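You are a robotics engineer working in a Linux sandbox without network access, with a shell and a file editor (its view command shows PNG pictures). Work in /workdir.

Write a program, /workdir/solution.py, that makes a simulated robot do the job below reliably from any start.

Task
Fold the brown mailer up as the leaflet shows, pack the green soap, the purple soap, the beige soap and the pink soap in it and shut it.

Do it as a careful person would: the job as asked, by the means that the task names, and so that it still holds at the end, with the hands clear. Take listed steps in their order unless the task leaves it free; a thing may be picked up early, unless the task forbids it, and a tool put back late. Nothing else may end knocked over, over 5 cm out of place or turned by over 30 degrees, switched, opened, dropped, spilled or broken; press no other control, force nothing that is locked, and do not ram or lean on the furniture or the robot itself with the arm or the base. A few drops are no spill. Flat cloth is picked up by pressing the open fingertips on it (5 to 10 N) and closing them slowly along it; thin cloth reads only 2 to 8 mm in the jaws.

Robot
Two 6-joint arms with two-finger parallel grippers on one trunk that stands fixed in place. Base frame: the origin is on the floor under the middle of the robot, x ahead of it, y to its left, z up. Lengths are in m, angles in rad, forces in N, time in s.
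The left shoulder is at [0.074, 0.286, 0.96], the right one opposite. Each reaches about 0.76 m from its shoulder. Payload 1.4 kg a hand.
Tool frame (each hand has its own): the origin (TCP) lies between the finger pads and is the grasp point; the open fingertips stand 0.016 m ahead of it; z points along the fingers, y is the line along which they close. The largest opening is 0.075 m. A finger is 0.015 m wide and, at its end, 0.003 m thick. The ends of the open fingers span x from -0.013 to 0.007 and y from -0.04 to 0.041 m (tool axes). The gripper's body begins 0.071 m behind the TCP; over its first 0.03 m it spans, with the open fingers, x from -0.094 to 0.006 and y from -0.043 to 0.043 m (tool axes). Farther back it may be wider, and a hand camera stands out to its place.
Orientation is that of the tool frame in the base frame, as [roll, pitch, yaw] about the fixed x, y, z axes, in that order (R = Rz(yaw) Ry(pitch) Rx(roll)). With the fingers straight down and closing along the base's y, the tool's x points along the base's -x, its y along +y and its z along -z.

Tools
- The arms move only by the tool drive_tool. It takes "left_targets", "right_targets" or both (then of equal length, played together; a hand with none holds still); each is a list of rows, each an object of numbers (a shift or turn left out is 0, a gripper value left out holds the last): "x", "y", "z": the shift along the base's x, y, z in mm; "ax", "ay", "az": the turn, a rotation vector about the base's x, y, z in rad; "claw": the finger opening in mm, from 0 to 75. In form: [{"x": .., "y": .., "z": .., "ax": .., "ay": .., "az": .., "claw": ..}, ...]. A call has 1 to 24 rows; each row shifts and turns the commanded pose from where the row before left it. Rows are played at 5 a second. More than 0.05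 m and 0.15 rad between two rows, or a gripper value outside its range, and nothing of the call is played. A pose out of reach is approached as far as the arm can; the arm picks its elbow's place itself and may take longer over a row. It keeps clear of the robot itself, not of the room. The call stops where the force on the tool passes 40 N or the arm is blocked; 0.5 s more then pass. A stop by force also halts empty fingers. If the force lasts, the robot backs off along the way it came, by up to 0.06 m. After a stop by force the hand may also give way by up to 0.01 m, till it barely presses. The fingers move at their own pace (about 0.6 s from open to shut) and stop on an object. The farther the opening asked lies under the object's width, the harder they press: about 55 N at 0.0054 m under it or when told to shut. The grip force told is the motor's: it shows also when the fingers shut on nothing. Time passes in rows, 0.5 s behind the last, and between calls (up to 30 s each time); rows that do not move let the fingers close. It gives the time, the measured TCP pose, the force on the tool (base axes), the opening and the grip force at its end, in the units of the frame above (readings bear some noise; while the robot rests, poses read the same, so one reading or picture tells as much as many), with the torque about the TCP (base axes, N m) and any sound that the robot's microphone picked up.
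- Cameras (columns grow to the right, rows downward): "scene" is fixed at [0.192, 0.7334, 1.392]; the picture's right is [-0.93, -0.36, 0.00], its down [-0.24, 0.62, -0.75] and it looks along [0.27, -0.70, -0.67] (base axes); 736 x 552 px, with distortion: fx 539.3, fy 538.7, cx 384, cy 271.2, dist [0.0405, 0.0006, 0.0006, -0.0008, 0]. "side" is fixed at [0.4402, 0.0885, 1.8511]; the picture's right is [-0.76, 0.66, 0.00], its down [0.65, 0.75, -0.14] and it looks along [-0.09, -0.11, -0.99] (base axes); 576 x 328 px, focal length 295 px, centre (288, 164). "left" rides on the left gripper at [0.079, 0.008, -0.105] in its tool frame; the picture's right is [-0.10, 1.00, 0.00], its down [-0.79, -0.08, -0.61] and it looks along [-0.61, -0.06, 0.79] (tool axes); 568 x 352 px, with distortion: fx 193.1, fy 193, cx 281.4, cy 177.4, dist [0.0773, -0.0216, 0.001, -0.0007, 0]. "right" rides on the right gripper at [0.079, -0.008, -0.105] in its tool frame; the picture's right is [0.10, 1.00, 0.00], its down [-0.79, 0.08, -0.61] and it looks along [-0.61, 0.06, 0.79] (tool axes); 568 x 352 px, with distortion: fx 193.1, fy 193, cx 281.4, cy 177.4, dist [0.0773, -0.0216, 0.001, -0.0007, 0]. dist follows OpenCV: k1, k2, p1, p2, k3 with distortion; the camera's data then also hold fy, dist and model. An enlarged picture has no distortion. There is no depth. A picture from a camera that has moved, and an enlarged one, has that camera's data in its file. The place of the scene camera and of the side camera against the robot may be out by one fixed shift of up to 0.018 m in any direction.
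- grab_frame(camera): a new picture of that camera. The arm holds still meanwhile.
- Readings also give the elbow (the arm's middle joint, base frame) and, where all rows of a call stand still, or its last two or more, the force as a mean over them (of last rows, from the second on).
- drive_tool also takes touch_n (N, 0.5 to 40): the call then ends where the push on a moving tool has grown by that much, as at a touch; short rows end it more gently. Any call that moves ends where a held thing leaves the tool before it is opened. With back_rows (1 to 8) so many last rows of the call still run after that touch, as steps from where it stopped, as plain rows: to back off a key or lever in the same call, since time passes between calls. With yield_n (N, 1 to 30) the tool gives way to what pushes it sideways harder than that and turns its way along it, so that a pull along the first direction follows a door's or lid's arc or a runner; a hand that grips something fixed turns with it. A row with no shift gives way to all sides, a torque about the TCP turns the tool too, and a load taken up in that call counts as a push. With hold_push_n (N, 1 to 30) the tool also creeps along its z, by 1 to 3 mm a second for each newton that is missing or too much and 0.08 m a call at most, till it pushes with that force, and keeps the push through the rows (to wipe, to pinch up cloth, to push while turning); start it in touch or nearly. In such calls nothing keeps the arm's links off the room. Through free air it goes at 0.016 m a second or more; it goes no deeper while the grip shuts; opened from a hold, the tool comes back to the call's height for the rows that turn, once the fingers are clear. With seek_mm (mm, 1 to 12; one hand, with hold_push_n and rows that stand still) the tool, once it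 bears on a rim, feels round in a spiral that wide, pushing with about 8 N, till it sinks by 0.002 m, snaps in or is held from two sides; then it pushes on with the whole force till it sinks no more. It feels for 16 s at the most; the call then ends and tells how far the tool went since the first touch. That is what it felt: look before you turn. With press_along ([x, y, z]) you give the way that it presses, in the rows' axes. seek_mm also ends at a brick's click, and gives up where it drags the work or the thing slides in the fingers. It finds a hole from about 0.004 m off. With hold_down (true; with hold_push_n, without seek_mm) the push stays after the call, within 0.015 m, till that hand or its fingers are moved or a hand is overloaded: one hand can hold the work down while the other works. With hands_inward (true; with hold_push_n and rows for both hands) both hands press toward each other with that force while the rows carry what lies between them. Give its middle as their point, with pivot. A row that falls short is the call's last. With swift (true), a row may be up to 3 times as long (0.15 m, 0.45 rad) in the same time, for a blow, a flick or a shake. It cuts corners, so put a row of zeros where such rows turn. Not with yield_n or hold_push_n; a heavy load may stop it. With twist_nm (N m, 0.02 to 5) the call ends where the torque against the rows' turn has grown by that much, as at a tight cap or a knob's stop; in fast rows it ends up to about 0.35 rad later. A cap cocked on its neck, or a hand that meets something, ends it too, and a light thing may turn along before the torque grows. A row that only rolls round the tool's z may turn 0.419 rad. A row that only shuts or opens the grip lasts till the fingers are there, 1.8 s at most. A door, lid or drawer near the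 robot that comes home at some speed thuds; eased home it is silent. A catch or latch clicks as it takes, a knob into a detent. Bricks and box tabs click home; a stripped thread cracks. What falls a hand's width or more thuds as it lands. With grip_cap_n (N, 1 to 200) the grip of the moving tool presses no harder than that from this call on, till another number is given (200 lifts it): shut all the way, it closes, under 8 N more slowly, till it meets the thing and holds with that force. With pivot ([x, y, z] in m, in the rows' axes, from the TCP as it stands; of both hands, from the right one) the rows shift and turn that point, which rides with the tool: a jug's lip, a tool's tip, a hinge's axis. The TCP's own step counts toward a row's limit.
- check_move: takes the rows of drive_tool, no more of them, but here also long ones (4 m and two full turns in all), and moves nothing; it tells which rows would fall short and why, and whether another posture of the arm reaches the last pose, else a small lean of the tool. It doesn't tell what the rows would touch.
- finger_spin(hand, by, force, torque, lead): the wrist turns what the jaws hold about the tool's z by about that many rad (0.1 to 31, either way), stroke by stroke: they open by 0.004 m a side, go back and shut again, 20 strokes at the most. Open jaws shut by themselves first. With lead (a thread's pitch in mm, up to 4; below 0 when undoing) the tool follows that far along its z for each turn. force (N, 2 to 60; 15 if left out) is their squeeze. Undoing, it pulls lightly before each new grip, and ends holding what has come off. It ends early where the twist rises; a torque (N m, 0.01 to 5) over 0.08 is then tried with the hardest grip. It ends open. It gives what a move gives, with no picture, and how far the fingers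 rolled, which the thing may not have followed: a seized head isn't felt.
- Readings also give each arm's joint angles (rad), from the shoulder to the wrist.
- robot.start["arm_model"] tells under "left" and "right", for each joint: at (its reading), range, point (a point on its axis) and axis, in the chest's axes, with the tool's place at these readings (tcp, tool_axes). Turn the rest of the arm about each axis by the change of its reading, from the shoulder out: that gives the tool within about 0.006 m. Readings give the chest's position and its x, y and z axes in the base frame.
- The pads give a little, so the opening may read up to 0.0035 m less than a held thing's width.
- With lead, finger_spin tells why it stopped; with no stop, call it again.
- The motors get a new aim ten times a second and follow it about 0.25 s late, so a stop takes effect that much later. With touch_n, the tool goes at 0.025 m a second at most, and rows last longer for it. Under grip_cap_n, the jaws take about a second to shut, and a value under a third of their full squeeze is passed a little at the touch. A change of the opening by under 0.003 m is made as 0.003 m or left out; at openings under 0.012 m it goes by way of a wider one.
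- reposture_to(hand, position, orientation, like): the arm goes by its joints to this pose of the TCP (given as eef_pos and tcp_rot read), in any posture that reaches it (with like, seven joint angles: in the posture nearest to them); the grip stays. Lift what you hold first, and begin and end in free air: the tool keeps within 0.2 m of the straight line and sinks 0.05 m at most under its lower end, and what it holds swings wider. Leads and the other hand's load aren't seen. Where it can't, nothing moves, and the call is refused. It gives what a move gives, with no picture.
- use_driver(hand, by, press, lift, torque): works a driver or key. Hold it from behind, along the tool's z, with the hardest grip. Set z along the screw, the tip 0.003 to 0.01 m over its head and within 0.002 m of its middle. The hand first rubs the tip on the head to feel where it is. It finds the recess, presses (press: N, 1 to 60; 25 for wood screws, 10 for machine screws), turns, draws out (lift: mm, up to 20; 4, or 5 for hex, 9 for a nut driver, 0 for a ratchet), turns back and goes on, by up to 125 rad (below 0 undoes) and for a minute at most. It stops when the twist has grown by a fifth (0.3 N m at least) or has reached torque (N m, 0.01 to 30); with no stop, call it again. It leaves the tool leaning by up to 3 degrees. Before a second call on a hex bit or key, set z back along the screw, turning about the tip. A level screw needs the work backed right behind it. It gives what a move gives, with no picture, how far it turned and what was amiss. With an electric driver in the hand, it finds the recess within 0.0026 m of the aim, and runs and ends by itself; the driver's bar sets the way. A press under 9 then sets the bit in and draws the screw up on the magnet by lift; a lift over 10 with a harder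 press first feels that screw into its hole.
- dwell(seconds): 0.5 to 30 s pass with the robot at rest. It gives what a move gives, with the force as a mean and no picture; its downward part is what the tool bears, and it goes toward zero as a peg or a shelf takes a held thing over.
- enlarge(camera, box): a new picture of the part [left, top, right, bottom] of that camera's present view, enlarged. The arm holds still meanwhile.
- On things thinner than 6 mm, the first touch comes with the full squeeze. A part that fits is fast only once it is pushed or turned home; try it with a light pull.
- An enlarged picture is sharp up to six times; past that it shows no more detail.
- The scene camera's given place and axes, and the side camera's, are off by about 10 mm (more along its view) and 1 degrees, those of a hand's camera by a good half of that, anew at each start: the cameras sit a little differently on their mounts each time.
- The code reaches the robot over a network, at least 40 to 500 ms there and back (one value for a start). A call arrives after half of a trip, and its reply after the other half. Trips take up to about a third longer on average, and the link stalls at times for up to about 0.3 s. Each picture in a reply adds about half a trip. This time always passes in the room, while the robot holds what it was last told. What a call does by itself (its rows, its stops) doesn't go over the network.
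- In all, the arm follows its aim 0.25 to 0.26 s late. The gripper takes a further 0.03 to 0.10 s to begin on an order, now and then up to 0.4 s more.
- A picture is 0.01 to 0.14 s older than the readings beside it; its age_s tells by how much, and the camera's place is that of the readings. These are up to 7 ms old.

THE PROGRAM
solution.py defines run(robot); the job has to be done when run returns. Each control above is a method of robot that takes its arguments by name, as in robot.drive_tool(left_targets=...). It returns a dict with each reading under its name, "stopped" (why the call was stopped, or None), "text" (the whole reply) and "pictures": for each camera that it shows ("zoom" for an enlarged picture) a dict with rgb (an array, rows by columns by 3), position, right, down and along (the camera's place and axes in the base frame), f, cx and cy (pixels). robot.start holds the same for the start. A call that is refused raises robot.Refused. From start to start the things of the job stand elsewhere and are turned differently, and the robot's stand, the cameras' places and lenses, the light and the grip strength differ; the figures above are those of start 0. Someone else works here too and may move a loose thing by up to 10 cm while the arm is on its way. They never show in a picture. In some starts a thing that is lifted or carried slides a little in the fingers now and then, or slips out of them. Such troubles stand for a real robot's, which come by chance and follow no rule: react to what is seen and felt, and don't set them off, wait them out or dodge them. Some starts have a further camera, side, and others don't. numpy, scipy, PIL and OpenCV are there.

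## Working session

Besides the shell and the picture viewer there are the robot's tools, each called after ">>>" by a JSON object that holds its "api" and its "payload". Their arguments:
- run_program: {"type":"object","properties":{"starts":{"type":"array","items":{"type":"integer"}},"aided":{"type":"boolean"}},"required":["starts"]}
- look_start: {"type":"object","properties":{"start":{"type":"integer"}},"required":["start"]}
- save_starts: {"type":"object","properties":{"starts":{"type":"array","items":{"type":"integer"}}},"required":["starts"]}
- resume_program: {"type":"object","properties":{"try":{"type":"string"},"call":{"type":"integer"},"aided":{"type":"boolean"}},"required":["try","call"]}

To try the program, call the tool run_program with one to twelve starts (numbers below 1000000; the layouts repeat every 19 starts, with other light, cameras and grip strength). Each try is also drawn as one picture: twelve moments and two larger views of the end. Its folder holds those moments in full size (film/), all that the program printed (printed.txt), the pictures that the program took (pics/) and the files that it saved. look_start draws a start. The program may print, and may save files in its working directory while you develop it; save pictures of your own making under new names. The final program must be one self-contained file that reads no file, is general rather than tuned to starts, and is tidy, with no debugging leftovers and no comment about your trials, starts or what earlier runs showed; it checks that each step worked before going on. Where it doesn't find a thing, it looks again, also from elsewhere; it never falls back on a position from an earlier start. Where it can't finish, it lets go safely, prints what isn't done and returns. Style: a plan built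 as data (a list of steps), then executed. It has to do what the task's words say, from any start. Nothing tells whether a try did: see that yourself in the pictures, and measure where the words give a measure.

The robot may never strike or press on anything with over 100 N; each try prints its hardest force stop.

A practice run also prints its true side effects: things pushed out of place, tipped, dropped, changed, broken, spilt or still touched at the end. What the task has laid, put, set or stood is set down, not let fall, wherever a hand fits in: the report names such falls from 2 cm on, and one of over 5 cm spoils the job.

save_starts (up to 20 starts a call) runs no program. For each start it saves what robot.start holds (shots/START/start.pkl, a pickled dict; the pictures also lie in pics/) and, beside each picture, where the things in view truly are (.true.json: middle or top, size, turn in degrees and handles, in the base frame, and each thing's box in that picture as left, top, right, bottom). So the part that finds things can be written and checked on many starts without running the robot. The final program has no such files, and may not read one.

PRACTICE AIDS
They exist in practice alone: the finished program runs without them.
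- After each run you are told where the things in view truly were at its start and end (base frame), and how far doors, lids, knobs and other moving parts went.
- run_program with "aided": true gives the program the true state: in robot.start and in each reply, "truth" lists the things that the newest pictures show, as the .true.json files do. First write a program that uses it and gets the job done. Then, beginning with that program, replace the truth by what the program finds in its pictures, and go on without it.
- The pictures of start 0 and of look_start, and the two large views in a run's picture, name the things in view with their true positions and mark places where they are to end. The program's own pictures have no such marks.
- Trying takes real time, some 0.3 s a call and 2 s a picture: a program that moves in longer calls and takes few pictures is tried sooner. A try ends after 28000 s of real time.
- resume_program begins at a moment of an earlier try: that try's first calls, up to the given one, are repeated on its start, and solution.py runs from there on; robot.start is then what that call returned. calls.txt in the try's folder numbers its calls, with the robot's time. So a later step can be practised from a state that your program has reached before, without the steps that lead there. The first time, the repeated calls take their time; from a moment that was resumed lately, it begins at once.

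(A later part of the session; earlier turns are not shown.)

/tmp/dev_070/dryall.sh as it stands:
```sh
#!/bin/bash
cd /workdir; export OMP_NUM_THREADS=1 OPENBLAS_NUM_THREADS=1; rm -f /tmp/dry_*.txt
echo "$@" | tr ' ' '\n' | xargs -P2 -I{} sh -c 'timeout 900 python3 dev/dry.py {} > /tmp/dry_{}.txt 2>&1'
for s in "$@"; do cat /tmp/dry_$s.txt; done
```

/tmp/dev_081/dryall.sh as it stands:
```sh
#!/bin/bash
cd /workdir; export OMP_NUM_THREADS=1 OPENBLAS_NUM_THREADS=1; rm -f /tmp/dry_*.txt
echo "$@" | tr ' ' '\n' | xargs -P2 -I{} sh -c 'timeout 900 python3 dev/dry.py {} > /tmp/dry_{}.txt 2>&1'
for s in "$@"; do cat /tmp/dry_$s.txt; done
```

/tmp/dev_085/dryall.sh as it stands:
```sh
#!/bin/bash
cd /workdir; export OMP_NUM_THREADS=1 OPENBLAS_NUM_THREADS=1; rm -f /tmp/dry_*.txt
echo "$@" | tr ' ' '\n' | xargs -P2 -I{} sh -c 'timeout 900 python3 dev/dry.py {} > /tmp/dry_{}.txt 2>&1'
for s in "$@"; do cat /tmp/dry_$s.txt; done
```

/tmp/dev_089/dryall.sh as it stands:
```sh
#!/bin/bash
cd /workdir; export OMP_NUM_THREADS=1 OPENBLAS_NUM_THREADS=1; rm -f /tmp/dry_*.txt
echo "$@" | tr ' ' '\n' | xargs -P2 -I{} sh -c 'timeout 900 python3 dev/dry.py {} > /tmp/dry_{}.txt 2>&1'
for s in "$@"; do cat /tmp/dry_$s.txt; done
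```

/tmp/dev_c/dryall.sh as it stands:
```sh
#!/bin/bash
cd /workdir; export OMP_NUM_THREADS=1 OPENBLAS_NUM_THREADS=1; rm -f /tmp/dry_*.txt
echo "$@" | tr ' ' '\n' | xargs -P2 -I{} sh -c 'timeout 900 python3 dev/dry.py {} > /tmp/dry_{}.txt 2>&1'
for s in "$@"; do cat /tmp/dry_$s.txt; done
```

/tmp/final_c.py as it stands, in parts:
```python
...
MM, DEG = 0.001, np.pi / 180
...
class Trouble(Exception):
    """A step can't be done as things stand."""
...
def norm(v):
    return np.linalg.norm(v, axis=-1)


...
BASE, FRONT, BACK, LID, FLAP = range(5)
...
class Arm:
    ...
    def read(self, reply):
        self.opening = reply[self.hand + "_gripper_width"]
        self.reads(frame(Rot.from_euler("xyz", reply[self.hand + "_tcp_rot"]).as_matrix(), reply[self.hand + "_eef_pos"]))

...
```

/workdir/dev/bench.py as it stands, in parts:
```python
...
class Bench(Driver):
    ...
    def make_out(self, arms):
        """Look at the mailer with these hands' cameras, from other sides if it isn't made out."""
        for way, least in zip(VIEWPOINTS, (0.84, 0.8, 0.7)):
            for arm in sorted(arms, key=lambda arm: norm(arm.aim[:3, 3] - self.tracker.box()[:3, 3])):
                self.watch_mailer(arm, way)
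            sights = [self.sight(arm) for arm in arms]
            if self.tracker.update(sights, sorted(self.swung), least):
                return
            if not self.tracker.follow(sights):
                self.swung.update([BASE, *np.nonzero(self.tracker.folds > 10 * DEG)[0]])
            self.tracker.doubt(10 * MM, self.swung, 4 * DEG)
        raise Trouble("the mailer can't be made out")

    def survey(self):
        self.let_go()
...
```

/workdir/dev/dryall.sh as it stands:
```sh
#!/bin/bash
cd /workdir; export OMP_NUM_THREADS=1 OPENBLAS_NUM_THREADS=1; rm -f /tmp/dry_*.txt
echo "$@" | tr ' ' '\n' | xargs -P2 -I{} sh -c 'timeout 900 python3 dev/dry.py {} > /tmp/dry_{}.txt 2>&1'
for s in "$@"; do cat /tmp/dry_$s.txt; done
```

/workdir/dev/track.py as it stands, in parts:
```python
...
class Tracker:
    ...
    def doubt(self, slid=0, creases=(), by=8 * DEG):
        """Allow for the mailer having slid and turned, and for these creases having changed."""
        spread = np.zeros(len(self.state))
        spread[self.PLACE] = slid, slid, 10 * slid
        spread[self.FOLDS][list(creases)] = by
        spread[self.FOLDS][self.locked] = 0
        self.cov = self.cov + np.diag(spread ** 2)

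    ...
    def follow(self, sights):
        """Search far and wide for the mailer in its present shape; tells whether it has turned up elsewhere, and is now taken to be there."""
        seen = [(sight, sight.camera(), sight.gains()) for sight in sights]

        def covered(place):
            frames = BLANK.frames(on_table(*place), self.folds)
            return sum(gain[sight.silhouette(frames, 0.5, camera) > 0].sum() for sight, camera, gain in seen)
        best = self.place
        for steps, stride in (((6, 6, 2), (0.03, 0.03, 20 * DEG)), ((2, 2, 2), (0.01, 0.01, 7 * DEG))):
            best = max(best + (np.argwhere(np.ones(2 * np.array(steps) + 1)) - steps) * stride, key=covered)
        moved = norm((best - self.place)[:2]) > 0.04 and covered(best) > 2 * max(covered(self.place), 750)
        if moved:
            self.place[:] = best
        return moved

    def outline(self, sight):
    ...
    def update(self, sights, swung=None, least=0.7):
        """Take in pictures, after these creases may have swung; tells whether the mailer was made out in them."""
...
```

```bash
cd /workdir && cat dev/ed.py && python3 - <<'EOF'
def sub(path, old, new):
    s = open(path).read()
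    assert s.count(old) == 1, (path, s.count(old))
    open(path, 'w').write(s.replace(old, new))
sub('dev/bench.py', '''            if not self.tracker.follow(sights):
                self.swung.update([BASE, *np.nonzero(self.tracker.folds > 10 * DEG)[0]])
            self.tracker.doubt(10 * MM, self.swung, 4 * DEG)
        raise Trouble("the mailer can't be made out")
''', '''            self.swung.update([BASE, *np.nonzero(self.tracker.folds > 10 * DEG)[0]])
            self.tracker.doubt(10 * MM, self.swung, 4 * DEG)
        self.tracker.follow(sights)
        raise Trouble("the mailer can't be made out")
''')
sub('dev/track.py', '''        """Search far and wide for the mailer in its present shape; tells whether it has turned up elsewhere, and is now taken to be there."""
''', '''        """Search far and wide for the mailer in its present shape; if it turns up elsewhere, it is taken to be there."""
''')
sub('dev/track.py', '''        moved = norm((best - self.place)[:2]) > 0.04 and covered(best) > 2 * max(covered(self.place), 750)
        if moved:
            self.place[:] = best
        return moved
''', '''        if norm((best - self.place)[:2]) > 0.04 and covered(best) > 2 * max(covered(self.place), 750):
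            self.place[:] = best
''')
EOF
python3 dev/final.py; diff /tmp/final_c.py solution.py
```

```text
def sub(f,*pairs):
    f='/workdir/dev/'+f; s=open(f).read()
    for a,b in zip(pairs[::2],pairs[1::2]):
        assert a in s,(f,a)
        s=s.replace(a,b)
    open(f,'w').write(s)
def between(f,a,b,new):
    f='/workdir/dev/'+f; s=open(f).read(); i=s.index(a); j=s.index(b,i+1) if b else len(s)
    open(f,'w').write(s[:i]+new+s[j:])
unused ['_', 'data', 'run']
2477 lines; longest 157
92a93,97
> def shoved(T, d):
>     """T shifted by d[:3] and turned by d[3:] about its own origin, in the base's axes."""
>     return frame(rot(d[..., 3:]) @ T[:3, :3], T[:3, 3] + d[..., :3])
> 
> 
411c416
<     """How clear the arm is of the cloud, the table and the trunk at each pose: in m or, for a working hand,
---
>     """How clear the arm and its load are of the cloud, the table and the trunk at each pose: in m or, for a working hand,
418,420c423,426
<     balls = link_balls(arm.hand, arm.solve(poses))
<     links = np.hstack([cKDTree(cloud).query(balls, distance_upper_bound=0.1)[0] - LINK_RADII, trunk_gap(balls[:, -4:]) - WRIST_RADII])
<     least = np.minimum(least, links.min(1) / margin)
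---
>     balls, load, tree = link_balls(arm.hand, arm.solve(poses)), apply(poses, thinned(arm.carried(), 12 * MM)), cKDTree(cloud)
>     gaps = np.hstack([tree.query(balls, distance_upper_bound=0.1)[0] - LINK_RADII, trunk_gap(balls[:, -4:]) - WRIST_RADII,
>                       tree.query(load, distance_upper_bound=0.04)[0], load[..., 2] - floor])
>     least = np.minimum(least, gaps.min(1) / margin)
434c440
<     return thinned(np.vstack([*hands, balls.reshape(-1, 3)]), 10 * MM)
---
>     return thinned(np.vstack([*hands, *apply(poses, arm.carried()), balls.reshape(-1, 3)]), 10 * MM)
521a528,531
>     def carried(self):
>         """Points on the soap that the hand holds, if any, in the tool's axes."""
>         return apply(self.load.held @ frame(rot(-EZ * self.load.turn)), SOAP_SKIN) if self.load else np.empty((0, 3))
> 
768c778
<         own = np.vstack([shape(arm.opening).skin, apply(arm.load.held @ frame(rot(-EZ * arm.load.turn)), SOAP_SKIN) if arm.load else NOTHING])
---
>         own = np.vstack([shape(arm.opening).skin, arm.carried()])
801,802c811,812
<     def gains(self, frames):
<         """At half the scale, what it speaks for a model that it covers each pixel."""
---
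>     def gains(self, frames=None):
>         """At half the scale, what it speaks for a model that it covers each pixel; card that is joined to these panels counts most."""
804c814
<         own = np.isin(blobs, blobs[self.silhouette(frames, 1) > 0])
---
>         own = frames is None or np.isin(blobs, blobs[self.silhouette(frames, 1) > 0])
895a906,918
>     def follow(self, sights):
>         """Search far and wide for the mailer in its present shape; if it turns up elsewhere, it is taken to be there."""
>         seen = [(sight, sight.camera(), sight.gains()) for sight in sights]
> 
>         def covered(place):
>             frames = BLANK.frames(on_table(*place), self.folds)
>             return sum(gain[sight.silhouette(frames, 0.5, camera) > 0].sum() for sight, camera, gain in seen)
>         best = self.place
>         for steps, stride in (((6, 6, 2), (0.03, 0.03, 20 * DEG)), ((2, 2, 2), (0.01, 0.01, 7 * DEG))):
>             best = max(best + (np.argwhere(np.ones(2 * np.array(steps) + 1)) - steps) * stride, key=covered)
>         if norm((best - self.place)[:2]) > 0.04 and covered(best) > 2 * max(covered(self.place), 750):
>             self.place[:] = best
> 
1087c1110
<     """The pose near this one in which the soap's ends and band suit the picture, and how well they do."""
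---
>     """The pose near this one in which the soap's ends and band suit the picture, how well they do, and how much the ends explain."""
1095c1118
<             T = np.float32(inv(sight.camera()) @ pose @ frame(rot(tried[:, 3:]), tried[:, :3]))
---
>             T = np.float32(inv(sight.camera()) @ shoved(pose, tried))
1103,1104c1126,1127
<             return nudge(pose, best), one + band + other - 0.25 * k
<     return None, 0
---
>             return shoved(pose, best), one + band + other - 0.25 * k, suits[i, part != 0].sum()
>     return None, 0, 0
1117c1140
<     found = [(pose, fit) for pose, fit in found if pose is not None and norm(taken - pose[:3, 3]).min() > 0.03
---
>     found = [(pose, fit) for pose, fit, _ in found if pose is not None and norm(taken - pose[:3, 3]).min() > 0.03
1223c1246
<         self.soaps, self.lifted, self.packed = dict.fromkeys(SOAP_TINTS), set(), set()
---
>         self.soaps, self.lifted, self.fallen, self.packed = dict.fromkeys(SOAP_TINTS), set(), set(), set()
1282c1305,1306
<             if self.tracker.update([self.sight(arm) for arm in arms], sorted(self.swung), least):
---
>             sights = [self.sight(arm) for arm in arms]
>             if self.tracker.update(sights, sorted(self.swung), least):
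1285a1310
>         self.tracker.follow(sights)
2133a2159,2168
> class Shift(NamedTuple):
>     """A way to lay a soap anew: the grip's turn, how the soap ends turned from its goal, the grip, and the pose in which it is let go."""
> 
>     turn: int
>     end: int
>     tips: tuple
>     leans: range
>     laid: np.ndarray
> 
> 
2141a2177
>     mailer: np.ndarray  # the mailer's place, for which this grip was chosen
2146a2183,2186
> ON_EDGE = frame(rot(-EX * 90 * DEG), 10 * MM * EZ)
> SHIFTS = [Shift(turn, end, (0, 0, -2), range(0, 49, 6), np.eye(4)) for turn in (0, 90, 180, 270) for end in (0, 180)]
> TIPPINGS = [Shift(turn, end, (0, -6, 0), leans, frame(rot(-EX * roll * DEG), 5 * MM * EZ)) for turn in (0, 180) for end in (0, 90, 180, 270)
>             for leans, roll in ((range(54, 73, 6), 24), (range(120, 145, 6), 156))]
2153a2194,2201
> def spun(pose, turn):
>     return shoved(pose, np.r_[0, 0, 0, EZ * turn])
> 
> 
> def stands(pose):
>     return pose[2, 2] < 0.5
> 
> 
2194a2243,2251
>         if name in self.fallen - self.packed:
>             self.examine(name)
> 
>     def examine(self, name):
>         """A soap that has fallen may stand on its long edge; that shows from above, looking along it."""
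>         (x, y, _), along = self.soaps[name][:3, 3], self.soaps[name][:3, 0]
>         flat = frame(axes(EZ, along), (x, y, ON_TRAY))
>         sight = self.sight(self.watch(list(self.arms.values()), flat[:3, 3], 0.3 * np.sign(along[0]) * along - EZ, 0.24))
>         self.soaps[name] = max((fit_soap(sight, name, pose, NEARBY) for pose in (flat, flat @ ON_EDGE)), key=lambda fit: fit[2])[0]
2209c2266
<             taken = (self.soaps[name] if origin is None else origin) @ frame(rot(EZ * turn)) @ local
---
>             taken = spun(self.soaps[name] if origin is None else origin, turn) @ local
2216,2217c2273,2274
<         """Pick the soap up, in a grip that also suits its place in the mailer."""
<         return Job([self.moving(name, turn, *SLOTS[name][1:]) for turn in (0, np.pi)], self.take)
---
>         """Pick the soap up, if it lies flat, in a grip that also suits its place in the mailer."""
>         return None if stands(self.soaps[name]) else Job([self.moving(name, turn, *SLOTS[name][1:]) for turn in (0, np.pi)], self.take)
2232c2289
<         """Pick the soap up, to lay it handy for the nearer arm or, if that hasn't helped, for the other one."""
---
>         """Pick the soap up, to lay it flat and handy for the nearer arm or, if that hasn't helped, for the other one."""
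2235,2236c2292,2293
<         return Job([self.moving(name, turn * DEG, (0, 0, -2), range(0, 49, 6), goal @ frame(rot(EZ * (turn + end) * DEG)))
<                     for goal in goals[:4] for turn in (0, 90, 180, 270) for end in (0, 180)], self.take)
---
>         return Job([self.moving(name, turn * DEG, tips, leans, spun(goal, (turn + end) * DEG) @ laid)
>                     for goal in goals[:4] for turn, end, tips, leans, laid in (TIPPINGS if stands(self.soaps[name]) else SHIFTS)], self.take)
2242c2299
<             self.soaps[name], _ = fit_soap(self.sight(arm), name, self.soaps[name], NEARBY)
---
>             self.soaps[name] = fit_soap(self.sight(arm), name, self.soaps[name], NEARBY)[0]
2249c2306
<         taken, origin, arm.lead = work.poses()[1], self.soaps[name] @ frame(rot(EZ * turn)), np.zeros(3)
---
>         taken, origin, arm.lead = work.poses()[1], spun(self.soaps[name], turn), np.zeros(3)
2258c2315
<         arm.load = Load(name, turn, inv(taken) @ origin, origin, goal)
---
>         arm.load = Load(name, turn, inv(taken) @ origin, origin, goal, self.tracker.place.copy())
2261a2319,2326
>     def check_grip(self, arm, way_out):
>         name, turn, *_ = arm.load
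>         if arm.opening < span(turn) - 5 * MM:
>             arm.load = None
>             self.fallen.add(name)
>             self.move(arm, way_out)
>             raise Trouble(f"the {name} has slipped out")
> 
2264,2265c2329,2333
<         If it still doesn't come down, it is to go back where it came from; the mailer is given a second try first."""
<         name, turn, held, origin, goal = arm.load
---
>         It goes back where it came from if the mailer has been moved, or if it still doesn't come down at a second try."""
>         self.check_grip(arm, arm.aim)
>         name, turn, held, origin, goal, mailer = arm.load
>         if goal is None and norm((self.tracker.place - mailer) / STRIDE) > 1.5:
>             goal = origin
2272,2275c2340
<         if arm.opening < span(turn) - 5 * MM:
<             arm.load = None
<             self.move(arm, poses[0])
<             raise Trouble(f"the {name} has slipped out")
---
>         self.check_grip(arm, poses[0])
2287c2352
<         arm.load, self.soaps[name] = None, poses[-1] @ held @ frame(rot(-EZ * turn))
---
>         arm.load, self.soaps[name] = None, spun(poses[-1] @ held, -turn)
```

```bash
cd /workdir && cat dev/arm.py
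```

```text
# ---------------------------------------------------------------- soft joints

STIFFNESS = np.array([80, 80, 80, 10, 10, 10.0])
FRICTION_LAG = np.array([7, 19, 18, 21, 15, 14]) * 1e-3
FLEX = np.array([0.2, 0.6, 0.6, 4.6, 2.7, 0.8]) * 1e-3
PLAY = np.array([3.1, 1.6, 1.1, 0.8, 1.5, 0.7]) * 1e-3
# An arm's errors: five of where it stands, six of its joints' zeros, and six that are left over at the hand.
ZEROS, LEFTOVER, ERRORS = slice(5, 11), slice(11, 17), 17
ERROR_MEAN = np.r_[0, 0, 0, 0, -20, 0, 3, 5, -5, -4, -4, np.zeros(6)] * 1e-3
ERROR_SPREAD = np.r_[8, 4, 4, 5, 8, 8, 12, 10, 50, 20, 40, 0.8, 0.8, 0.8, 5, 5, 5] * 1e-3
TOOL_SHIFT = frame(p=(-0.5 * MM, 0, -1.4 * MM))
MOST_LEAD = 20 * MM
ROW = ("x", "y", "z", "ax", "ay", "az", "claw")
MOUNTS = {"left": frame(rot([-0.495, -0.548, 1.601]), (0.079, 0.008, -0.1045)),
          "right": frame(rot([-0.533, -0.485, 1.415]), (0.079, -0.008, -0.1045))}


class Arm:
    """One arm: what it reads, what it was told, and where its hand truly is by the errors found so far."""

    def __init__(self, hand, reply):
        self.hand, self.errors, self.mount, self.card_tint = hand, ERROR_MEAN.copy(), MOUNTS[hand], None
        self.read(reply)
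        self.told_mount = inv(self.reading) @ View(reply["pictures"][hand]).pose
        self.order, self.way, self.force = self.q, np.zeros(6), np.zeros(3)
        self.lag = {1: FRICTION_LAG.copy(), -1: FRICTION_LAG.copy()}
        self.claw, self.aim = self.opening, self.pose()
        self.lead = None        # while it is at work on something: how far it has to aim beyond where it is to be
        self.anchor = None      # while it holds the mailer: where its fingertips were at first
        self.bent = None        # while it keeps creases bent: those creases, and the angles at which they would rest
        self.load = None

    @property
    def holds(self):
        return self.anchor is not None

    def carried(self):
        """Points on the soap that the hand holds, if any, in the tool's axes."""
        return apply(self.load.held @ frame(rot(-EZ * self.load.turn)), SOAP_SKIN) if self.load else np.empty((0, 3))

    def read(self, reply):
        self.opening = reply[self.hand + "_gripper_width"]
        self.reads(frame(Rot.from_euler("xyz", reply[self.hand + "_tcp_rot"]).as_matrix(), reply[self.hand + "_eef_pos"]))

    def reads(self, pose):
        self.reading, self.q = pose, joints(self.hand, pose)

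    def stand(self, errors):
        return shifted(about(SHOULDER[self.hand], [*errors[3:5], 0], 1), errors[:3])

    def placed(self, q, errors=None):
        """True hand poses for joint readings, without the give under load."""
        errors = self.errors if errors is None else errors
        return self.stand(errors) @ chain(self.hand, q + errors[ZEROS])[0] @ nudge(TOOL_SHIFT, errors[LEFTOVER])

    def solve(self, poses):
        nominal = inv(self.stand(self.errors)) @ poses @ inv(nudge(TOOL_SHIFT, self.errors[LEFTOVER]))
        return joints(self.hand, nominal) - self.errors[ZEROS]

    def give(self, q, order):
        load = weight(self.hand, q) - (order - q) * STIFFNESS
        return FLEX * load + PLAY * np.tanh(load / (STIFFNESS * 0.003))

    def pose(self):
        return self.placed(self.q + self.give(self.q, self.order))

    def lags(self, way):
        return np.where(way > 0, self.lag[1], self.lag[-1]) * way

    def spring(self, q, force):
        return torques(self.hand, q, force) / STIFFNESS

    def strained(self, q, press):
        """The order that makes the hand bear down so hard at these joint angles."""
        return q + self.spring(q, -press * EZ)

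    def orders(self, poses, forces):
        """Joint orders that lead through the poses with these pushes, ahead of the joints' friction."""
        held, out = self.q, []
        for goal, force in zip(self.solve(np.array(poses)), forces):
            spring = self.spring(goal, force)
            goal = goal - self.give(goal, goal + spring + self.lags(self.way))
            self.way = np.where(np.abs(goal - held) > 0.002, np.sign(goal - held), self.way)
            held = np.where((goal - held) * self.way > 0, goal, held)
            out.append(goal + spring + self.lags(self.way))
        self.aim, self.force = poses[-1], forces[-1]
        return out

    def correction(self):
        """An order that takes the hand the rest of the way to its aim."""
        goal = self.solve(self.aim) - self.give(self.q, self.order)
        short, spring = goal - self.q, self.spring(self.q, self.force)
        spent = self.order - self.q - spring
        moving = np.abs(short) > 0.0012 * np.array([1, 1, 1, 1.5, 2, 4])
        self.way = np.where(moving, np.sign(short), self.way)
        lag = np.where(spent * self.way > 0.7 * FRICTION_LAG, spent, self.lags(self.way))
        return np.where(moving, goal + lag, self.q + 0.7 * spent) + spring

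    def learn_lags(self, before):
        """Take the friction of the joints that have just moved through free air from how far they trail."""
        trail = np.clip((self.order - self.q) * self.way, 0.3 * FRICTION_LAG, 2.5 * FRICTION_LAG)
        for way, lag in self.lag.items():
            lag += np.where((self.way == way) & ((self.q - before) * way > 0.03), 0.5 * (trail - lag), 0)

    def miss(self):
        return apply(self.pose(), TIP) - apply(self.aim, TIP)

    def gave(self):
        """How far a holding hand has been pushed aside."""
        return (apply(self.reading, TIP) - self.anchor) * [1, 1, 0] if self.holds else np.zeros(3)

    def effort(self):
        """The push at the fingertips that the motors' effort stands for, friction included."""
        lever = self.spring(self.q, np.eye(3)).T
        return np.linalg.lstsq(lever / FRICTION_LAG[:, None], (self.order - self.q) / FRICTION_LAG, rcond=None)[0]


def rows_for(arm, orders, claws):
    """The rows that take the arm through these orders, and the order toward which each one leads."""
    poses = chain(arm.hand, np.array([arm.order, *orders]))[0]
    steps = np.hstack([np.diff(poses[:, :3, 3], axis=0) / MM, rotvec(poses[1:, :3, :3] @ inv(poses[:-1])[:, :3, :3])])
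    parts = 1 + np.maximum(norm(steps[:, :3]) / 49, norm(steps[:, 3:]) / 0.148).astype(int)
    toward = np.repeat(np.arange(len(orders)), parts)
    table = np.column_stack([steps / parts[:, None], np.divide(claws, MM)])
    return [dict(zip(ROW, row)) for row in table[toward].tolist()], toward


class Driver:
    """Moves the arms through the robot's tools."""

    def __init__(self, robot):
        self.robot, self.heard = robot, []
        self.arms = {hand: Arm(hand, robot.start) for hand in HANDS}

    def other(self, arm):
        return self.arms[OTHER[arm.hand]]

    def shoot(self, arm):
        view = View(self.call("grab_frame", camera=arm.hand)["pictures"][arm.hand])
        arm.reads(view.pose @ inv(arm.told_mount))
        return view

    def call(self, tool, **arguments):
        reply = getattr(self.robot, tool)(**arguments)
        self.heard += str(reply.get("heard", "")).replace(",", " ").split()
        for arm in self.arms.values():
            if arm.hand + "_eef_pos" in reply:
                arm.read(reply)
        return reply

    def reposture(self, arm):
        """Make the arm's order known again, where it stands; too near the other arm, it has to draw aside first."""
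        for _ in range(5):
            here = arm.reading
            with contextlib.suppress(self.robot.Refused):
                self.call("reposture_to", hand=arm.hand, position=here[:3, 3].tolist(),
                          orientation=Rot.from_matrix(here[:3, :3]).as_euler("xyz").tolist())
                arm.order = joints(arm.hand, here)
                return
            self.call("drive_tool", **{arm.hand + "_targets": [{"y": 12 * SIDE_OF[arm.hand], "z": 5}] * 2})
        raise Trouble(f"the {arm.hand} arm is stuck")

    def restart(self, stopped=None):
        """Begin afresh after a stop; the hand that holds the mailer takes up its push again."""
        orders = {arm: arm.order for arm in self.arms.values()}
        for arm in sorted(orders, key=lambda arm: arm.holds):
            self.reposture(arm)
            if arm.holds and arm is not stopped:
                self.call("drive_tool", **{arm.hand + "_targets": rows_for(arm, [orders[arm]], [arm.claw])[0]})
                arm.order = orders[arm]

    def play(self, arm, orders, claws, patience=2, **options):
        """Play a list of joint orders, each with its opening. Work on the card goes on after a harmless stop."""
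        claws = np.clip(np.broadcast_to(claws, len(orders)), 0, 0.075)
        rows, toward = rows_for(arm, orders, claws)
        arm.order, arm.claw = orders[-1], claws[-1]
        for i in range(0, len(rows), 24):
            reply = self.call("drive_tool", **{arm.hand + "_targets": rows[i:i + 24]}, **options)
            stop = reply["stopped"]
            if stop or "out of reach" in reply["text"]:
                self.restart(arm)
                if not patience or stop and (arm.lead is None or arm.load or "force" in stop or "body" in stop):
                    arm.aim, arm.force = arm.pose(), np.zeros(3)
                    raise Trouble(stop or "the arm fell short")
                left = toward[i + int(row[1]) - 1:] if (row := re.search(r"row (\d+)", stop or "")) else toward[i + 24:]
                if len(left):
                    self.play(arm, orders[left[0]:], claws[left[0]:], patience - 1, **options)
                return

    def move(self, arm, poses, force=(0, 0, 0), pace=0.012, settle=0, within=MM, claws=None, **options):
        """Lead the hand through the poses, pace m a row, with its push and opening at the end or at each pose."""
        poses = [arm.aim] + list(np.reshape(poses, (-1, 4, 4)))
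        forces = np.vstack([arm.force, np.broadcast_to(force, (len(poses) - 1, 3))])
        claws = np.r_[arm.claw, np.broadcast_to(arm.claw if claws is None else claws, len(poses) - 1)]
        rows = [max(norm(b[:3, 3] - a[:3, 3]) / stride, norm(rotvec(b[:3, :3] @ a[:3, :3].T)) / min(8 * stride, 0.13), 1e-3)
                for a, b, stride in zip(poses, poses[1:], np.broadcast_to(pace, len(poses) - 1))]
        clock = np.r_[0, np.cumsum(np.max([rows, norm(np.diff(forces, axis=0)) / 8, np.abs(np.diff(claws)) / pace], 0))]
        at = np.interp(np.r_[np.linspace(0, clock[-1], int(clock[-1]) + 2)[1:], clock[-1]], clock, np.arange(len(poses)))
        legs = np.minimum(at.astype(int), len(poses) - 2)
        forces = forces[legs] + (at - legs)[:, None] * (forces[legs + 1] - forces[legs])
        orders = arm.orders([blend(poses[i], poses[i + 1], t - i) for i, t in zip(legs, at)], forces)
        self.play(arm, orders, np.interp(at, np.arange(len(poses)), claws), **options)
        self.settle(arm, settle, within)

    def settle(self, arm, times, within=MM):
        for _ in range(times):
            if norm(arm.miss()) > within and norm(arm.effort() - arm.force) < 14:
                self.play(arm, [arm.correction()] * 2, arm.claw)

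    def strive(self, arm, poses, force, dip=0, **options):
        """Move against a load. What the hand then misses by is made up for in the next move: sideways, and down by up to dip."""
        poses = shifted(np.reshape(poses, (-1, 4, 4)), self.other(arm).gave())
        self.move(arm, shifted(poses, arm.lead), force, pace=0.008, **options)
        miss = apply(arm.pose(), TIP) - apply(poses[-1], TIP)
        self.note(arm, f'miss{self.tracker.box()[:3, :3].T @ miss / MM} lead{self.tracker.box()[:3, :3].T @ arm.lead / MM}')
        arm.lead = np.clip(arm.lead - 0.6 * miss, (-MOST_LEAD, -MOST_LEAD, -dip), (MOST_LEAD, MOST_LEAD, 0))
        return miss

    def set_claw(self, arm, opening, **options):
        self.play(arm, [arm.order] * 3, opening, **options)
```

```bash
cd /workdir && cp solution.py /tmp/final_d.py && rm -rf /tmp/dev_d && cp -r dev /tmp/dev_d && grep -n -i -E "probe|note\(|debug|start [0-9]|trial|earlier run" solution.py | head; time dev/dryall.sh 0 15 2>&1 | tail -70; cmp solution.py /tmp/final_d.py && echo same
```

```text
L0: 1PPb 2CCb 3 4PB 5T 6b 7B 8b 9CB 10 11cs 12s 13S 14S 15Ct 16t 17t 18t 19Cb 20B 21t 22CS 23t ok
L15: 1PPb 2Cb 3 4PB 5CH 6b 7B 8b 9CB 10 11cs 12s 13S 14S 15t 16t 17t 18t 19b 20B 21t 22S 23t ok
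same
real	1m3.266s
user	1m54.339s
sys	0m3.028s
```

>>> {"api": "run_program", "payload": {"starts": [186,189,183,176,178,180,182,185,187,188,171,177]}}

```text
start 186: the program ran to its end; ended at 2321 s after 1071 calls; force stops 0; side effects: none; picture: runs/096_start186/film.png
truly, at the start (base frame, m): brown mailer middle [0.487, 0.257, 0.741], turned -115.0 degrees; green soap middle [0.554, -0.214, 0.754], turned 86.0 degrees; brown mailer inside top [0.491, 0.255, 0.742], turned -115.0 degrees; purple soap middle [0.552, -0.136, 0.754], turned 89.0 degrees; beige soap middle [0.482, -0.215, 0.754], turned 92.0 degrees; pink soap middle [0.48, -0.137, 0.754], turned 95.0 degrees; brown mailer right front ear middle [0.368, 0.192, 0.741], turned to -0.0 degrees (shut 90.0, open 0.0); brown mailer right inner wall middle [0.416, 0.101, 0.741], turned to 0.0 degrees (shut 90.0, open 0.0); green soap tray middle [0.517, -0.175, 0.745], turned 91.0 degrees; brown mailer right wall top middle [0.428, 0.127, 0.741], turned to 0.0 degrees (shut 90.0, open 0.0); brown mailer right outer wall middle [0.44, 0.154, 0.741], turned to -0.0 degrees (shut 90.0, open 0.0); brown mailer right back ear middle [0.516, 0.124, 0.741], turned to 0.0 degrees (shut 90.0, open 0.0); brown mailer front wall middle [0.413, 0.291, 0.741], turned to 0.0 degrees (shut 90.0, open 0.0); brown mailer back wall middle [0.563, 0.223, 0.741], turned to -0.0 degrees (shut 90.0, open 0.0); brown mailer right lid wing middle [0.598, 0.101, 0.741], turned to 0.0 degrees (shut 90.0, open 0.0); brown mailer left front ear middle [0.459, 0.39, 0.741], turned to -0.0 degrees (shut 90.0, open 0.0)
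truly, at the end (base frame, m): brown mailer middle [0.478, 0.086, 0.741], turned -43.0 degrees; green soap middle [0.47, 0.131, 0.752], turned 136.0 degrees; purple soap middle [0.516, 0.082, 0.752], turned 137.0 degrees; beige soap middle [0.439, 0.092, 0.752], turned 137.0 degrees; pink soap middle [0.48, 0.043, 0.752], turned 138.0 degrees; brown mailer left back ear middle [0.439, 0.167, 0.766], turned to 89.5 degrees (shut 90.0, open 0.0); brown mailer left wall top middle [0.417, 0.144, 0.794], turned to 85.1 degrees (shut 90.0, open 0.0); brown mailer left outer wall middle [0.415, 0.146, 0.768], turned to 89.5 degrees (shut 90.0, open 0.0); brown mailer left inner wall middle [0.419, 0.142, 0.768], turned to 94.1 degrees (shut 90.0, open 0.0); brown mailer left lid wing middle [0.424, 0.137, 0.772], turned to 96.0 degrees (shut 90.0, open 0.0); brown mailer left front ear middle [0.395, 0.121, 0.766], turned to 89.5 degrees (shut 90.0, open 0.0); green soap tray middle [0.517, -0.175, 0.745], turned 91.0 degrees; brown mailer back wall middle [0.517, 0.127, 0.768], turned to 90.8 degrees (shut 90.0, open 0.0); brown mailer lid middle [0.479, 0.086, 0.792], turned to 91.5 degrees (shut 90.0, open 0.0)
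truly, parts that move: brown mailer right front ear turns from 90 (shut) to 0 (open) degrees: -0 at the start, -27.7 to 145.4 on the way, 89.5 at the end; brown mailer right inner wall turns from 90 (shut) to 0 (open) degrees: 0 at the start, 0 to 107.2 on the way, 95.7 at the end; brown mailer right wall top turns from 90 (shut) to 0 (open) degrees: 0 at the start, 0 to 101.2 on the way, 83.5 at the end; brown mailer right outer wall turns from 90 (shut) to 0 (open) degrees: -0 at the start, -0 to 90.5 on the way, 89.5 at the end; brown mailer right back ear turns from 90 (shut) to 0 (open) degrees: 0 at the start, 0 to 144.3 on the way, 89.5 at the end; brown mailer front wall turns from 90 (shut) to 0 (open) degrees: 0 at the start, 0 to 147.9 on the way, 89.4 at the end; brown mailer back wall turns from 90 (shut) to 0 (open) degrees: -0 at the start, -0.3 to 91.3 on the way, 90.8 at the end; brown mailer right lid wing turns from 90 (shut) to 0 (open) degrees: 0 at the start, -0.2 to 144.3 on the way, 88.8 at the end
The mailer is packed and shut.

start 189: the program ran to its end; ended at 2254 s after 1087 calls; force stops 0; side effects: none; picture: runs/096_start189/film.png
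truly, at the start (base frame, m): brown mailer middle [0.42, 0.261, 0.741], turned -108.0 degrees; green soap middle [0.527, -0.079, 0.754], turned -14.0 degrees; brown mailer inside top [0.424, 0.26, 0.742], turned -108.0 degrees; purple soap middle [0.604, -0.092, 0.754], turned -11.0 degrees; beige soap middle [0.539, -0.008, 0.754], turned -8.0 degrees; pink soap middle [0.616, -0.021, 0.754], turned -5.0 degrees; brown mailer right front ear middle [0.31, 0.182, 0.741], turned to -0.0 degrees (shut 90.0, open 0.0); brown mailer front wall middle [0.342, 0.286, 0.741], turned to 0.0 degrees (shut 90.0, open 0.0); brown mailer right outer wall middle [0.385, 0.153, 0.741], turned to -0.0 degrees (shut 90.0, open 0.0); brown mailer right wall top middle [0.377, 0.125, 0.741], turned to 0.0 degrees (shut 90.0, open 0.0); brown mailer right inner wall middle [0.368, 0.098, 0.741], turned to 0.0 degrees (shut 90.0, open 0.0); brown mailer right back ear middle [0.464, 0.133, 0.741], turned to 0.0 degrees (shut 90.0, open 0.0); brown mailer back wall middle [0.499, 0.236, 0.741], turned to -0.0 degrees (shut 90.0, open 0.0); brown mailer left front ear middle [0.376, 0.389, 0.741], turned to -0.0 degrees (shut 90.0, open 0.0); brown mailer left outer wall middle [0.455, 0.369, 0.741], turned to -0.0 degrees (shut 90.0, open 0.0); brown mailer left wall top middle [0.464, 0.397, 0.741], turned to 0.0 degrees (shut 90.0, open 0.0)
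truly, at the end (base frame, m): brown mailer middle [0.419, 0.116, 0.741], turned -41.0 degrees; green soap middle [0.412, 0.158, 0.752], turned -40.0 degrees; brown mailer inside top [0.421, 0.119, 0.742], turned -41.0 degrees; purple soap middle [0.457, 0.114, 0.752], turned -40.0 degrees; beige soap middle [0.381, 0.12, 0.752], turned -41.0 degrees; pink soap middle [0.424, 0.075, 0.752], turned 138.0 degrees; brown mailer left back ear middle [0.376, 0.196, 0.766], turned to 89.5 degrees (shut 90.0, open 0.0); brown mailer left wall top middle [0.355, 0.172, 0.794], turned to 85.4 degrees (shut 90.0, open 0.0); brown mailer left outer wall middle [0.353, 0.174, 0.768], turned to 89.5 degrees (shut 90.0, open 0.0); brown mailer left inner wall middle [0.358, 0.17, 0.768], turned to 93.7 degrees (shut 90.0, open 0.0); brown mailer left lid wing middle [0.361, 0.167, 0.772], turned to 89.1 degrees (shut 90.0, open 0.0); brown mailer left front ear middle [0.334, 0.148, 0.766], turned to 89.5 degrees (shut 90.0, open 0.0); brown mailer back wall middle [0.456, 0.158, 0.768], turned to 90.8 degrees (shut 90.0, open 0.0); brown mailer lid middle [0.419, 0.117, 0.792], turned to 91.5 degrees (shut 90.0, open 0.0); brown mailer tuck flap middle [0.383, 0.076, 0.766], turned to 88.0 degrees (shut 90.0, open 0.0); brown mailer front wall middle [0.381, 0.074, 0.767], turned to 89.4 degrees (shut 90.0, open 0.0)
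truly, parts that move: brown mailer right front ear turns from 90 (shut) to 0 (open) degrees: -0 at the start, -31.9 to 145.3 on the way, 89.5 at the end; brown mailer front wall turns from 90 (shut) to 0 (open) degrees: 0 at the start, 0 to 149 on the way, 89.4 at the end; brown mailer right outer wall turns from 90 (shut) to 0 (open) degrees: -0 at the start, -0 to 90.5 on the way, 89.5 at the end; brown mailer right wall top turns from 90 (shut) to 0 (open) degrees: 0 at the start, 0 to 100.4 on the way, 85.2 at the end; brown mailer right inner wall turns from 90 (shut) to 0 (open) degrees: 0 at the start, 0 to 98.1 on the way, 94 at the end; brown mailer right back ear turns from 90 (shut) to 0 (open) degrees: 0 at the start, 0 to 147.3 on the way, 89.5 at the end; brown mailer back wall turns from 90 (shut) to 0 (open) degrees: -0 at the start, -0 to 91.3 on the way, 90.8 at the end; brown mailer left front ear turns from 90 (shut) to 0 (open) degrees: -0 at the start, -31.4 to 146.3 on the way, 89.5 at the end
The mailer is packed and shut.

start 183: the program ran to its end; ended at 2107 s after 1052 calls; force stops 0; side effects: none; picture: runs/096_start183/film.png
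truly, at the start (base frame, m): brown mailer middle [0.331, 0.079, 0.741], turned -112.0 degrees; green soap middle [0.327, -0.282, 0.754], turned -89.0 degrees; brown mailer inside top [0.335, 0.078, 0.742], turned -112.0 degrees; purple soap middle [0.335, -0.36, 0.754], turned -86.0 degrees; beige soap middle [0.399, -0.276, 0.754], turned -83.0 degrees; pink soap middle [0.406, -0.353, 0.754], turned -80.0 degrees; brown mailer right outer wall middle [0.289, -0.026, 0.741], turned to -0.0 degrees (shut 90.0, open 0.0); brown mailer right wall top middle [0.278, -0.053, 0.741], turned to 0.0 degrees (shut 90.0, open 0.0); brown mailer right front ear middle [0.216, 0.009, 0.741], turned to -0.0 degrees (shut 90.0, open 0.0); brown mailer right inner wall middle [0.267, -0.08, 0.741], turned to 0.0 degrees (shut 90.0, open 0.0); brown mailer right back ear middle [0.366, -0.052, 0.741], turned to 0.0 degrees (shut 90.0, open 0.0); brown mailer front wall middle [0.255, 0.11, 0.741], turned to 0.0 degrees (shut 90.0, open 0.0); brown mailer back wall middle [0.408, 0.048, 0.741], turned to -0.0 degrees (shut 90.0, open 0.0); green soap tray middle [0.367, -0.318, 0.745], turned -85.0 degrees; brown mailer right lid wing middle [0.449, -0.072, 0.741], turned to 0.0 degrees (shut 90.0, open 0.0); brown mailer lid middle [0.483, 0.018, 0.741], turned to -0.0 degrees (shut 90.0, open 0.0)
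truly, at the end (base frame, m): brown mailer middle [0.414, 0.08, 0.741], turned -30.0 degrees; green soap middle [0.393, 0.118, 0.752], turned -25.0 degrees; brown mailer inside top [0.416, 0.084, 0.742], turned -30.0 degrees; purple soap middle [0.448, 0.086, 0.752], turned -28.0 degrees; beige soap middle [0.372, 0.077, 0.752], turned -29.0 degrees; green soap tray middle [0.367, -0.318, 0.745], turned -85.0 degrees; pink face cloth middle [0.61, 0.594, 0.758], its own corners [[0.585, 0.61, 0.743], [0.484, 0.586, 0.745], [0.524, 0.569, 0.763], [0.68, 0.516, 0.743]], 36% lying open; brown mailer left back ear middle [0.356, 0.15, 0.766], turned to 89.5 degrees (shut 90.0, open 0.0); brown mailer left wall top middle [0.341, 0.123, 0.794], turned to 85.8 degrees (shut 90.0, open 0.0); brown mailer left outer wall middle [0.338, 0.124, 0.768], turned to 89.5 degrees (shut 90.0, open 0.0); brown mailer left inner wall middle [0.343, 0.121, 0.768], turned to 93.4 degrees (shut 90.0, open 0.0); brown mailer left lid wing middle [0.347, 0.119, 0.772], turned to 90.1 degrees (shut 90.0, open 0.0); brown mailer back wall middle [0.442, 0.128, 0.768], turned to 90.8 degrees (shut 90.0, open 0.0); brown mailer left front ear middle [0.325, 0.095, 0.766], turned to 89.5 degrees (shut 90.0, open 0.0); brown mailer lid middle [0.414, 0.081, 0.792], turned to 91.5 degrees (shut 90.0, open 0.0)
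truly, parts that move: brown mailer right outer wall turns from 90 (shut) to 0 (open) degrees: -0 at the start, -0 to 90.8 on the way, 89.5 at the end; brown mailer right wall top turns from 90 (shut) to 0 (open) degrees: 0 at the start, 0 to 100.3 on the way, 85.2 at the end; brown mailer right front ear turns from 90 (shut) to 0 (open) degrees: -0 at the start, -12.5 to 148.6 on the way, 89.5 at the end; brown mailer right inner wall turns from 90 (shut) to 0 (open) degrees: 0 at the start, 0 to 98.8 on the way, 93.9 at the end; brown mailer right back ear turns from 90 (shut) to 0 (open) degrees: 0 at the start, 0 to 145.4 on the way, 89.5 at the end; brown mailer front wall turns from 90 (shut) to 0 (open) degrees: 0 at the start, 0 to 141.9 on the way, 89.4 at the end; brown mailer back wall turns from 90 (shut) to 0 (open) degrees: -0 at the start, -0.1 to 91.2 on the way, 90.8 at the end; brown mailer right lid wing turns from 90 (shut) to 0 (open) degrees: 0 at the start, 0 to 146.5 on the way, 88.8 at the end
The mailer is packed and shut.

start 176: the program ran to its end; ended at 2742 s after 1317 calls; force stops 0; side effects: none; picture: runs/096_start176/film.png
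truly, at the start (base frame, m): brown mailer middle [0.437, 0.179, 0.741], turned -96.0 degrees; green soap middle [0.427, -0.162, 0.754], turned -24.0 degrees; brown mailer inside top [0.441, 0.179, 0.742], turned -96.0 degrees; purple soap middle [0.5, -0.188, 0.754], turned -21.0 degrees; beige soap middle [0.451, -0.094, 0.754], turned -18.0 degrees; pink soap middle [0.524, -0.12, 0.754], turned -15.0 degrees; brown mailer right front ear middle [0.346, 0.079, 0.741], turned to -0.0 degrees (shut 90.0, open 0.0); brown mailer front wall middle [0.355, 0.187, 0.741], turned to 0.0 degrees (shut 90.0, open 0.0); brown mailer right outer wall middle [0.426, 0.066, 0.741], turned to -0.0 degrees (shut 90.0, open 0.0); green soap tray middle [0.475, -0.141, 0.745], turned -20.0 degrees; brown mailer right wall top middle [0.423, 0.037, 0.741], turned to 0.0 degrees (shut 90.0, open 0.0); brown mailer right inner wall middle [0.421, 0.009, 0.741], turned to 0.0 degrees (shut 90.0, open 0.0); brown mailer left front ear middle [0.367, 0.295, 0.741], turned to -0.0 degrees (shut 90.0, open 0.0); brown mailer right back ear middle [0.507, 0.063, 0.741], turned to 0.0 degrees (shut 90.0, open 0.0); brown mailer back wall middle [0.519, 0.171, 0.741], turned to -0.0 degrees (shut 90.0, open 0.0); brown mailer left outer wall middle [0.448, 0.292, 0.741], turned to -0.0 degrees (shut 90.0, open 0.0)
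truly, at the end (base frame, m): brown mailer middle [0.409, 0.068, 0.741], turned -81.0 degrees; green soap middle [0.432, 0.108, 0.752], turned -80.0 degrees; purple soap middle [0.437, 0.043, 0.752], turned -80.0 degrees; beige soap middle [0.382, 0.099, 0.752], turned -80.0 degrees; pink soap middle [0.386, 0.033, 0.752], turned -82.0 degrees; brown mailer left wall top middle [0.395, 0.151, 0.794], turned to 86.5 degrees (shut 90.0, open 0.0); brown mailer left outer wall middle [0.395, 0.154, 0.768], turned to 89.5 degrees (shut 90.0, open 0.0); brown mailer left front ear middle [0.364, 0.146, 0.766], turned to 89.5 degrees (shut 90.0, open 0.0); brown mailer left inner wall middle [0.396, 0.148, 0.768], turned to 92.7 degrees (shut 90.0, open 0.0); brown mailer left back ear middle [0.426, 0.156, 0.766], turned to 89.5 degrees (shut 90.0, open 0.0); brown mailer left lid wing middle [0.396, 0.143, 0.772], turned to 91.7 degrees (shut 90.0, open 0.0); green soap tray middle [0.475, -0.141, 0.745], turned -20.0 degrees; brown mailer lid middle [0.41, 0.068, 0.792], turned to 91.5 degrees (shut 90.0, open 0.0)
truly, parts that move: brown mailer right front ear turns from 90 (shut) to 0 (open) degrees: -0 at the start, -15 to 147.4 on the way, 89.5 at the end; brown mailer front wall turns from 90 (shut) to 0 (open) degrees: 0 at the start, 0 to 143.1 on the way, 89.5 at the end; brown mailer right outer wall turns from 90 (shut) to 0 (open) degrees: -0 at the start, -0 to 90.7 on the way, 89.5 at the end; brown mailer right wall top turns from 90 (shut) to 0 (open) degrees: 0 at the start, 0 to 100.8 on the way, 83.9 at the end; brown mailer right inner wall turns from 90 (shut) to 0 (open) degrees: 0 at the start, 0 to 108.2 on the way, 95.7 at the end; brown mailer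 left front ear turns from 90 (shut) to 0 (open) degrees: -0 at the start, -14.8 to 147.6 on the way, 89.5 at the end; brown mailer right back ear turns from 90 (shut) to 0 (open) degrees: 0 at the start, 0 to 145.8 on the way, 89.5 at the end; brown mailer back wall turns from 90 (shut) to 0 (open) degrees: -0 at the start, -0 to 91.3 on the way, 90.8 at the end
packing the green soap: stopped in row 11 (right hand): the held thing left the tool; the commanded pose is now the measured one
packing the green soap: the green soap has slipped out
The mailer is packed and shut.

start 178: the program ran to its end; ended at 2196 s after 1071 calls; force stops 0; side effects: none; picture: runs/096_start178/film.png
truly, at the start (base frame, m): brown mailer middle [0.286, 0.258, 0.741], turned -103.0 degrees; green soap middle [0.457, -0.007, 0.754], turned 168.0 degrees; brown mailer inside top [0.289, 0.257, 0.742], turned -103.0 degrees; purple soap middle [0.38, 0.003, 0.754], turned 171.0 degrees; beige soap middle [0.448, -0.079, 0.754], turned 174.0 degrees; pink soap middle [0.371, -0.069, 0.754], turned 177.0 degrees; brown mailer back wall middle [0.366, 0.24, 0.741], turned to -0.0 degrees (shut 90.0, open 0.0); brown mailer right outer wall middle [0.26, 0.147, 0.741], turned to -0.0 degrees (shut 90.0, open 0.0); brown mailer front wall middle [0.205, 0.277, 0.741], turned to 0.0 degrees (shut 90.0, open 0.0); brown mailer right back ear middle [0.34, 0.134, 0.741], turned to 0.0 degrees (shut 90.0, open 0.0); brown mailer left outer wall middle [0.311, 0.369, 0.741], turned to -0.0 degrees (shut 90.0, open 0.0); brown mailer right wall top middle [0.254, 0.119, 0.741], turned to 0.0 degrees (shut 90.0, open 0.0); brown mailer left back ear middle [0.389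, 0.346, 0.741], turned to 0.0 degrees (shut 90.0, open 0.0); brown mailer lid middle [0.445, 0.222, 0.741], turned to -0.0 degrees (shut 90.0, open 0.0); brown mailer right front ear middle [0.182, 0.17, 0.741], turned to -0.0 degrees (shut 90.0, open 0.0); brown mailer left wall top middle [0.317, 0.397, 0.741], turned to 0.0 degrees (shut 90.0, open 0.0)
truly, at the end (base frame, m): brown mailer middle [0.429, 0.158, 0.741], turned -19.0 degrees; green soap middle [0.401, 0.194, 0.752], turned 161.0 degrees; brown mailer inside top [0.431, 0.162, 0.742], turned -19.0 degrees; purple soap middle [0.463, 0.171, 0.752], turned 161.0 degrees; beige soap middle [0.388, 0.155, 0.752], turned 161.0 degrees; pink soap middle [0.45, 0.123, 0.752], turned -18.0 degrees; brown mailer left wall top middle [0.35, 0.186, 0.794], turned to 84.4 degrees (shut 90.0, open 0.0); brown mailer left outer wall middle [0.347, 0.187, 0.768], turned to 89.5 degrees (shut 90.0, open 0.0); brown mailer left lid wing middle [0.356, 0.183, 0.772], turned to 88.8 degrees (shut 90.0, open 0.0); brown mailer back wall middle [0.448, 0.211, 0.768], turned to 90.8 degrees (shut 90.0, open 0.0); brown mailer left inner wall middle [0.353, 0.185, 0.769], turned to 94.8 degrees (shut 90.0, open 0.0); brown mailer lid middle [0.43, 0.159, 0.792], turned to 91.5 degrees (shut 90.0, open 0.0); brown mailer left front ear middle [0.339, 0.156, 0.766], turned to 89.5 degrees (shut 90.0, open 0.0); pink face cloth middle [0.56, 0.744, 0.758], its own corners [[0.535, 0.76, 0.743], [0.434, 0.736, 0.745], [0.474, 0.719, 0.763], [0.63, 0.666, 0.743]], 36% lying open; brown mailer right back ear middle [0.519, 0.16, 0.766], turned to 89.5 degrees (shut 90.0, open 0.0); brown mailer right wall top middle [0.509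, 0.131, 0.794], turned to 88.9 degrees (shut 90.0, open 0.0)
truly, parts that move: brown mailer back wall turns from 90 (shut) to 0 (open) degrees: -0 at the start, -0 to 91.8 on the way, 90.8 at the end; brown mailer right outer wall turns from 90 (shut) to 0 (open) degrees: -0 at the start, -0 to 90.5 on the way, 89.5 at the end; brown mailer front wall turns from 90 (shut) to 0 (open) degrees: 0 at the start, 0 to 143.2 on the way, 89.5 at the end; brown mailer right back ear turns from 90 (shut) to 0 (open) degrees: 0 at the start, 0 to 143 on the way, 89.5 at the end; brown mailer left outer wall turns from 90 (shut) to 0 (open) degrees: -0 at the start, -0 to 90.5 on the way, 89.5 at the end; brown mailer right wall top turns from 90 (shut) to 0 (open) degrees: 0 at the start, 0 to 99.8 on the way, 88.9 at the end; brown mailer left back ear turns from 90 (shut) to 0 (open) degrees: 0 at the start, 0 to 147.8 on the way, 89.5 at the end; brown mailer lid turns from 90 (shut) to 0 (open) degrees: -0 at the start, -4.5 to 91.5 on the way, 91.5 at the end
The mailer is packed and shut.

start 180: the program ran to its end; ended at 2431 s after 1042 calls; force stops 0; side effects: none; picture: runs/096_start180/film.png
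truly, at the start (base frame, m): brown mailer middle [0.473, 0.254, 0.741], turned -59.0 degrees; green soap middle [0.416, -0.196, 0.754], turned -47.0 degrees; brown mailer inside top [0.476, 0.256, 0.742], turned -59.0 degrees; purple soap middle [0.474, -0.249, 0.754], turned -44.0 degrees; beige soap middle [0.465, -0.143, 0.754], turned -41.0 degrees; pink soap middle [0.523, -0.196, 0.754], turned -38.0 degrees; green soap tray middle [0.469, -0.196, 0.745], turned -43.0 degrees; brown mailer front wall middle [0.402, 0.212, 0.741], turned to 0.0 degrees (shut 90.0, open 0.0); brown mailer right front ear middle [0.459, 0.119, 0.741], turned to -0.0 degrees (shut 90.0, open 0.0); brown mailer left front ear middle [0.347, 0.306, 0.741], turned to -0.0 degrees (shut 90.0, open 0.0); brown mailer right outer wall middle [0.531, 0.156, 0.741], turned to -0.0 degrees (shut 90.0, open 0.0); brown mailer right wall top middle [0.546, 0.132, 0.741], turned to 0.0 degrees (shut 90.0, open 0.0); brown mailer right inner wall middle [0.56, 0.107, 0.741], turned to 0.0 degrees (shut 90.0, open 0.0); brown mailer left outer wall middle [0.414, 0.351, 0.741], turned to -0.0 degrees (shut 90.0, open 0.0); brown mailer left wall top middle [0.399, 0.376, 0.741], turned to 0.0 degrees (shut 90.0, open 0.0); brown mailer left inner wall middle [0.385, 0.401, 0.741], turned to 0.0 degrees (shut 90.0, open 0.0)
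truly, at the end (base frame, m): brown mailer middle [0.452, 0.091, 0.741], turned -38.0 degrees; green soap middle [0.442, 0.132, 0.752], turned -33.0 degrees; brown mailer inside top [0.455, 0.094, 0.742], turned -38.0 degrees; beige soap middle [0.417, 0.097, 0.752], turned -38.0 degrees; pink soap middle [0.462, 0.051, 0.752], turned -38.0 degrees; green soap tray middle [0.455, -0.21, 0.745], turned -33.0 degrees; brown mailer left back ear middle [0.404, 0.167, 0.766], turned to 89.5 degrees (shut 90.0, open 0.0); brown mailer left wall top middle [0.385, 0.143, 0.794], turned to 85.2 degrees (shut 90.0, open 0.0); brown mailer left outer wall middle [0.383, 0.144, 0.768], turned to 89.5 degrees (shut 90.0, open 0.0); brown mailer left inner wall middle [0.388, 0.141, 0.768], turned to 94.0 degrees (shut 90.0, open 0.0); brown mailer left lid wing middle [0.391, 0.138, 0.772], turned to 90.7 degrees (shut 90.0, open 0.0); brown mailer left front ear middle [0.366, 0.117, 0.766], turned to 89.5 degrees (shut 90.0, open 0.0); brown mailer back wall middle [0.486, 0.135, 0.768], turned to 90.8 degrees (shut 90.0, open 0.0); brown mailer lid middle [0.453, 0.092, 0.792], turned to 91.5 degrees (shut 90.0, open 0.0)
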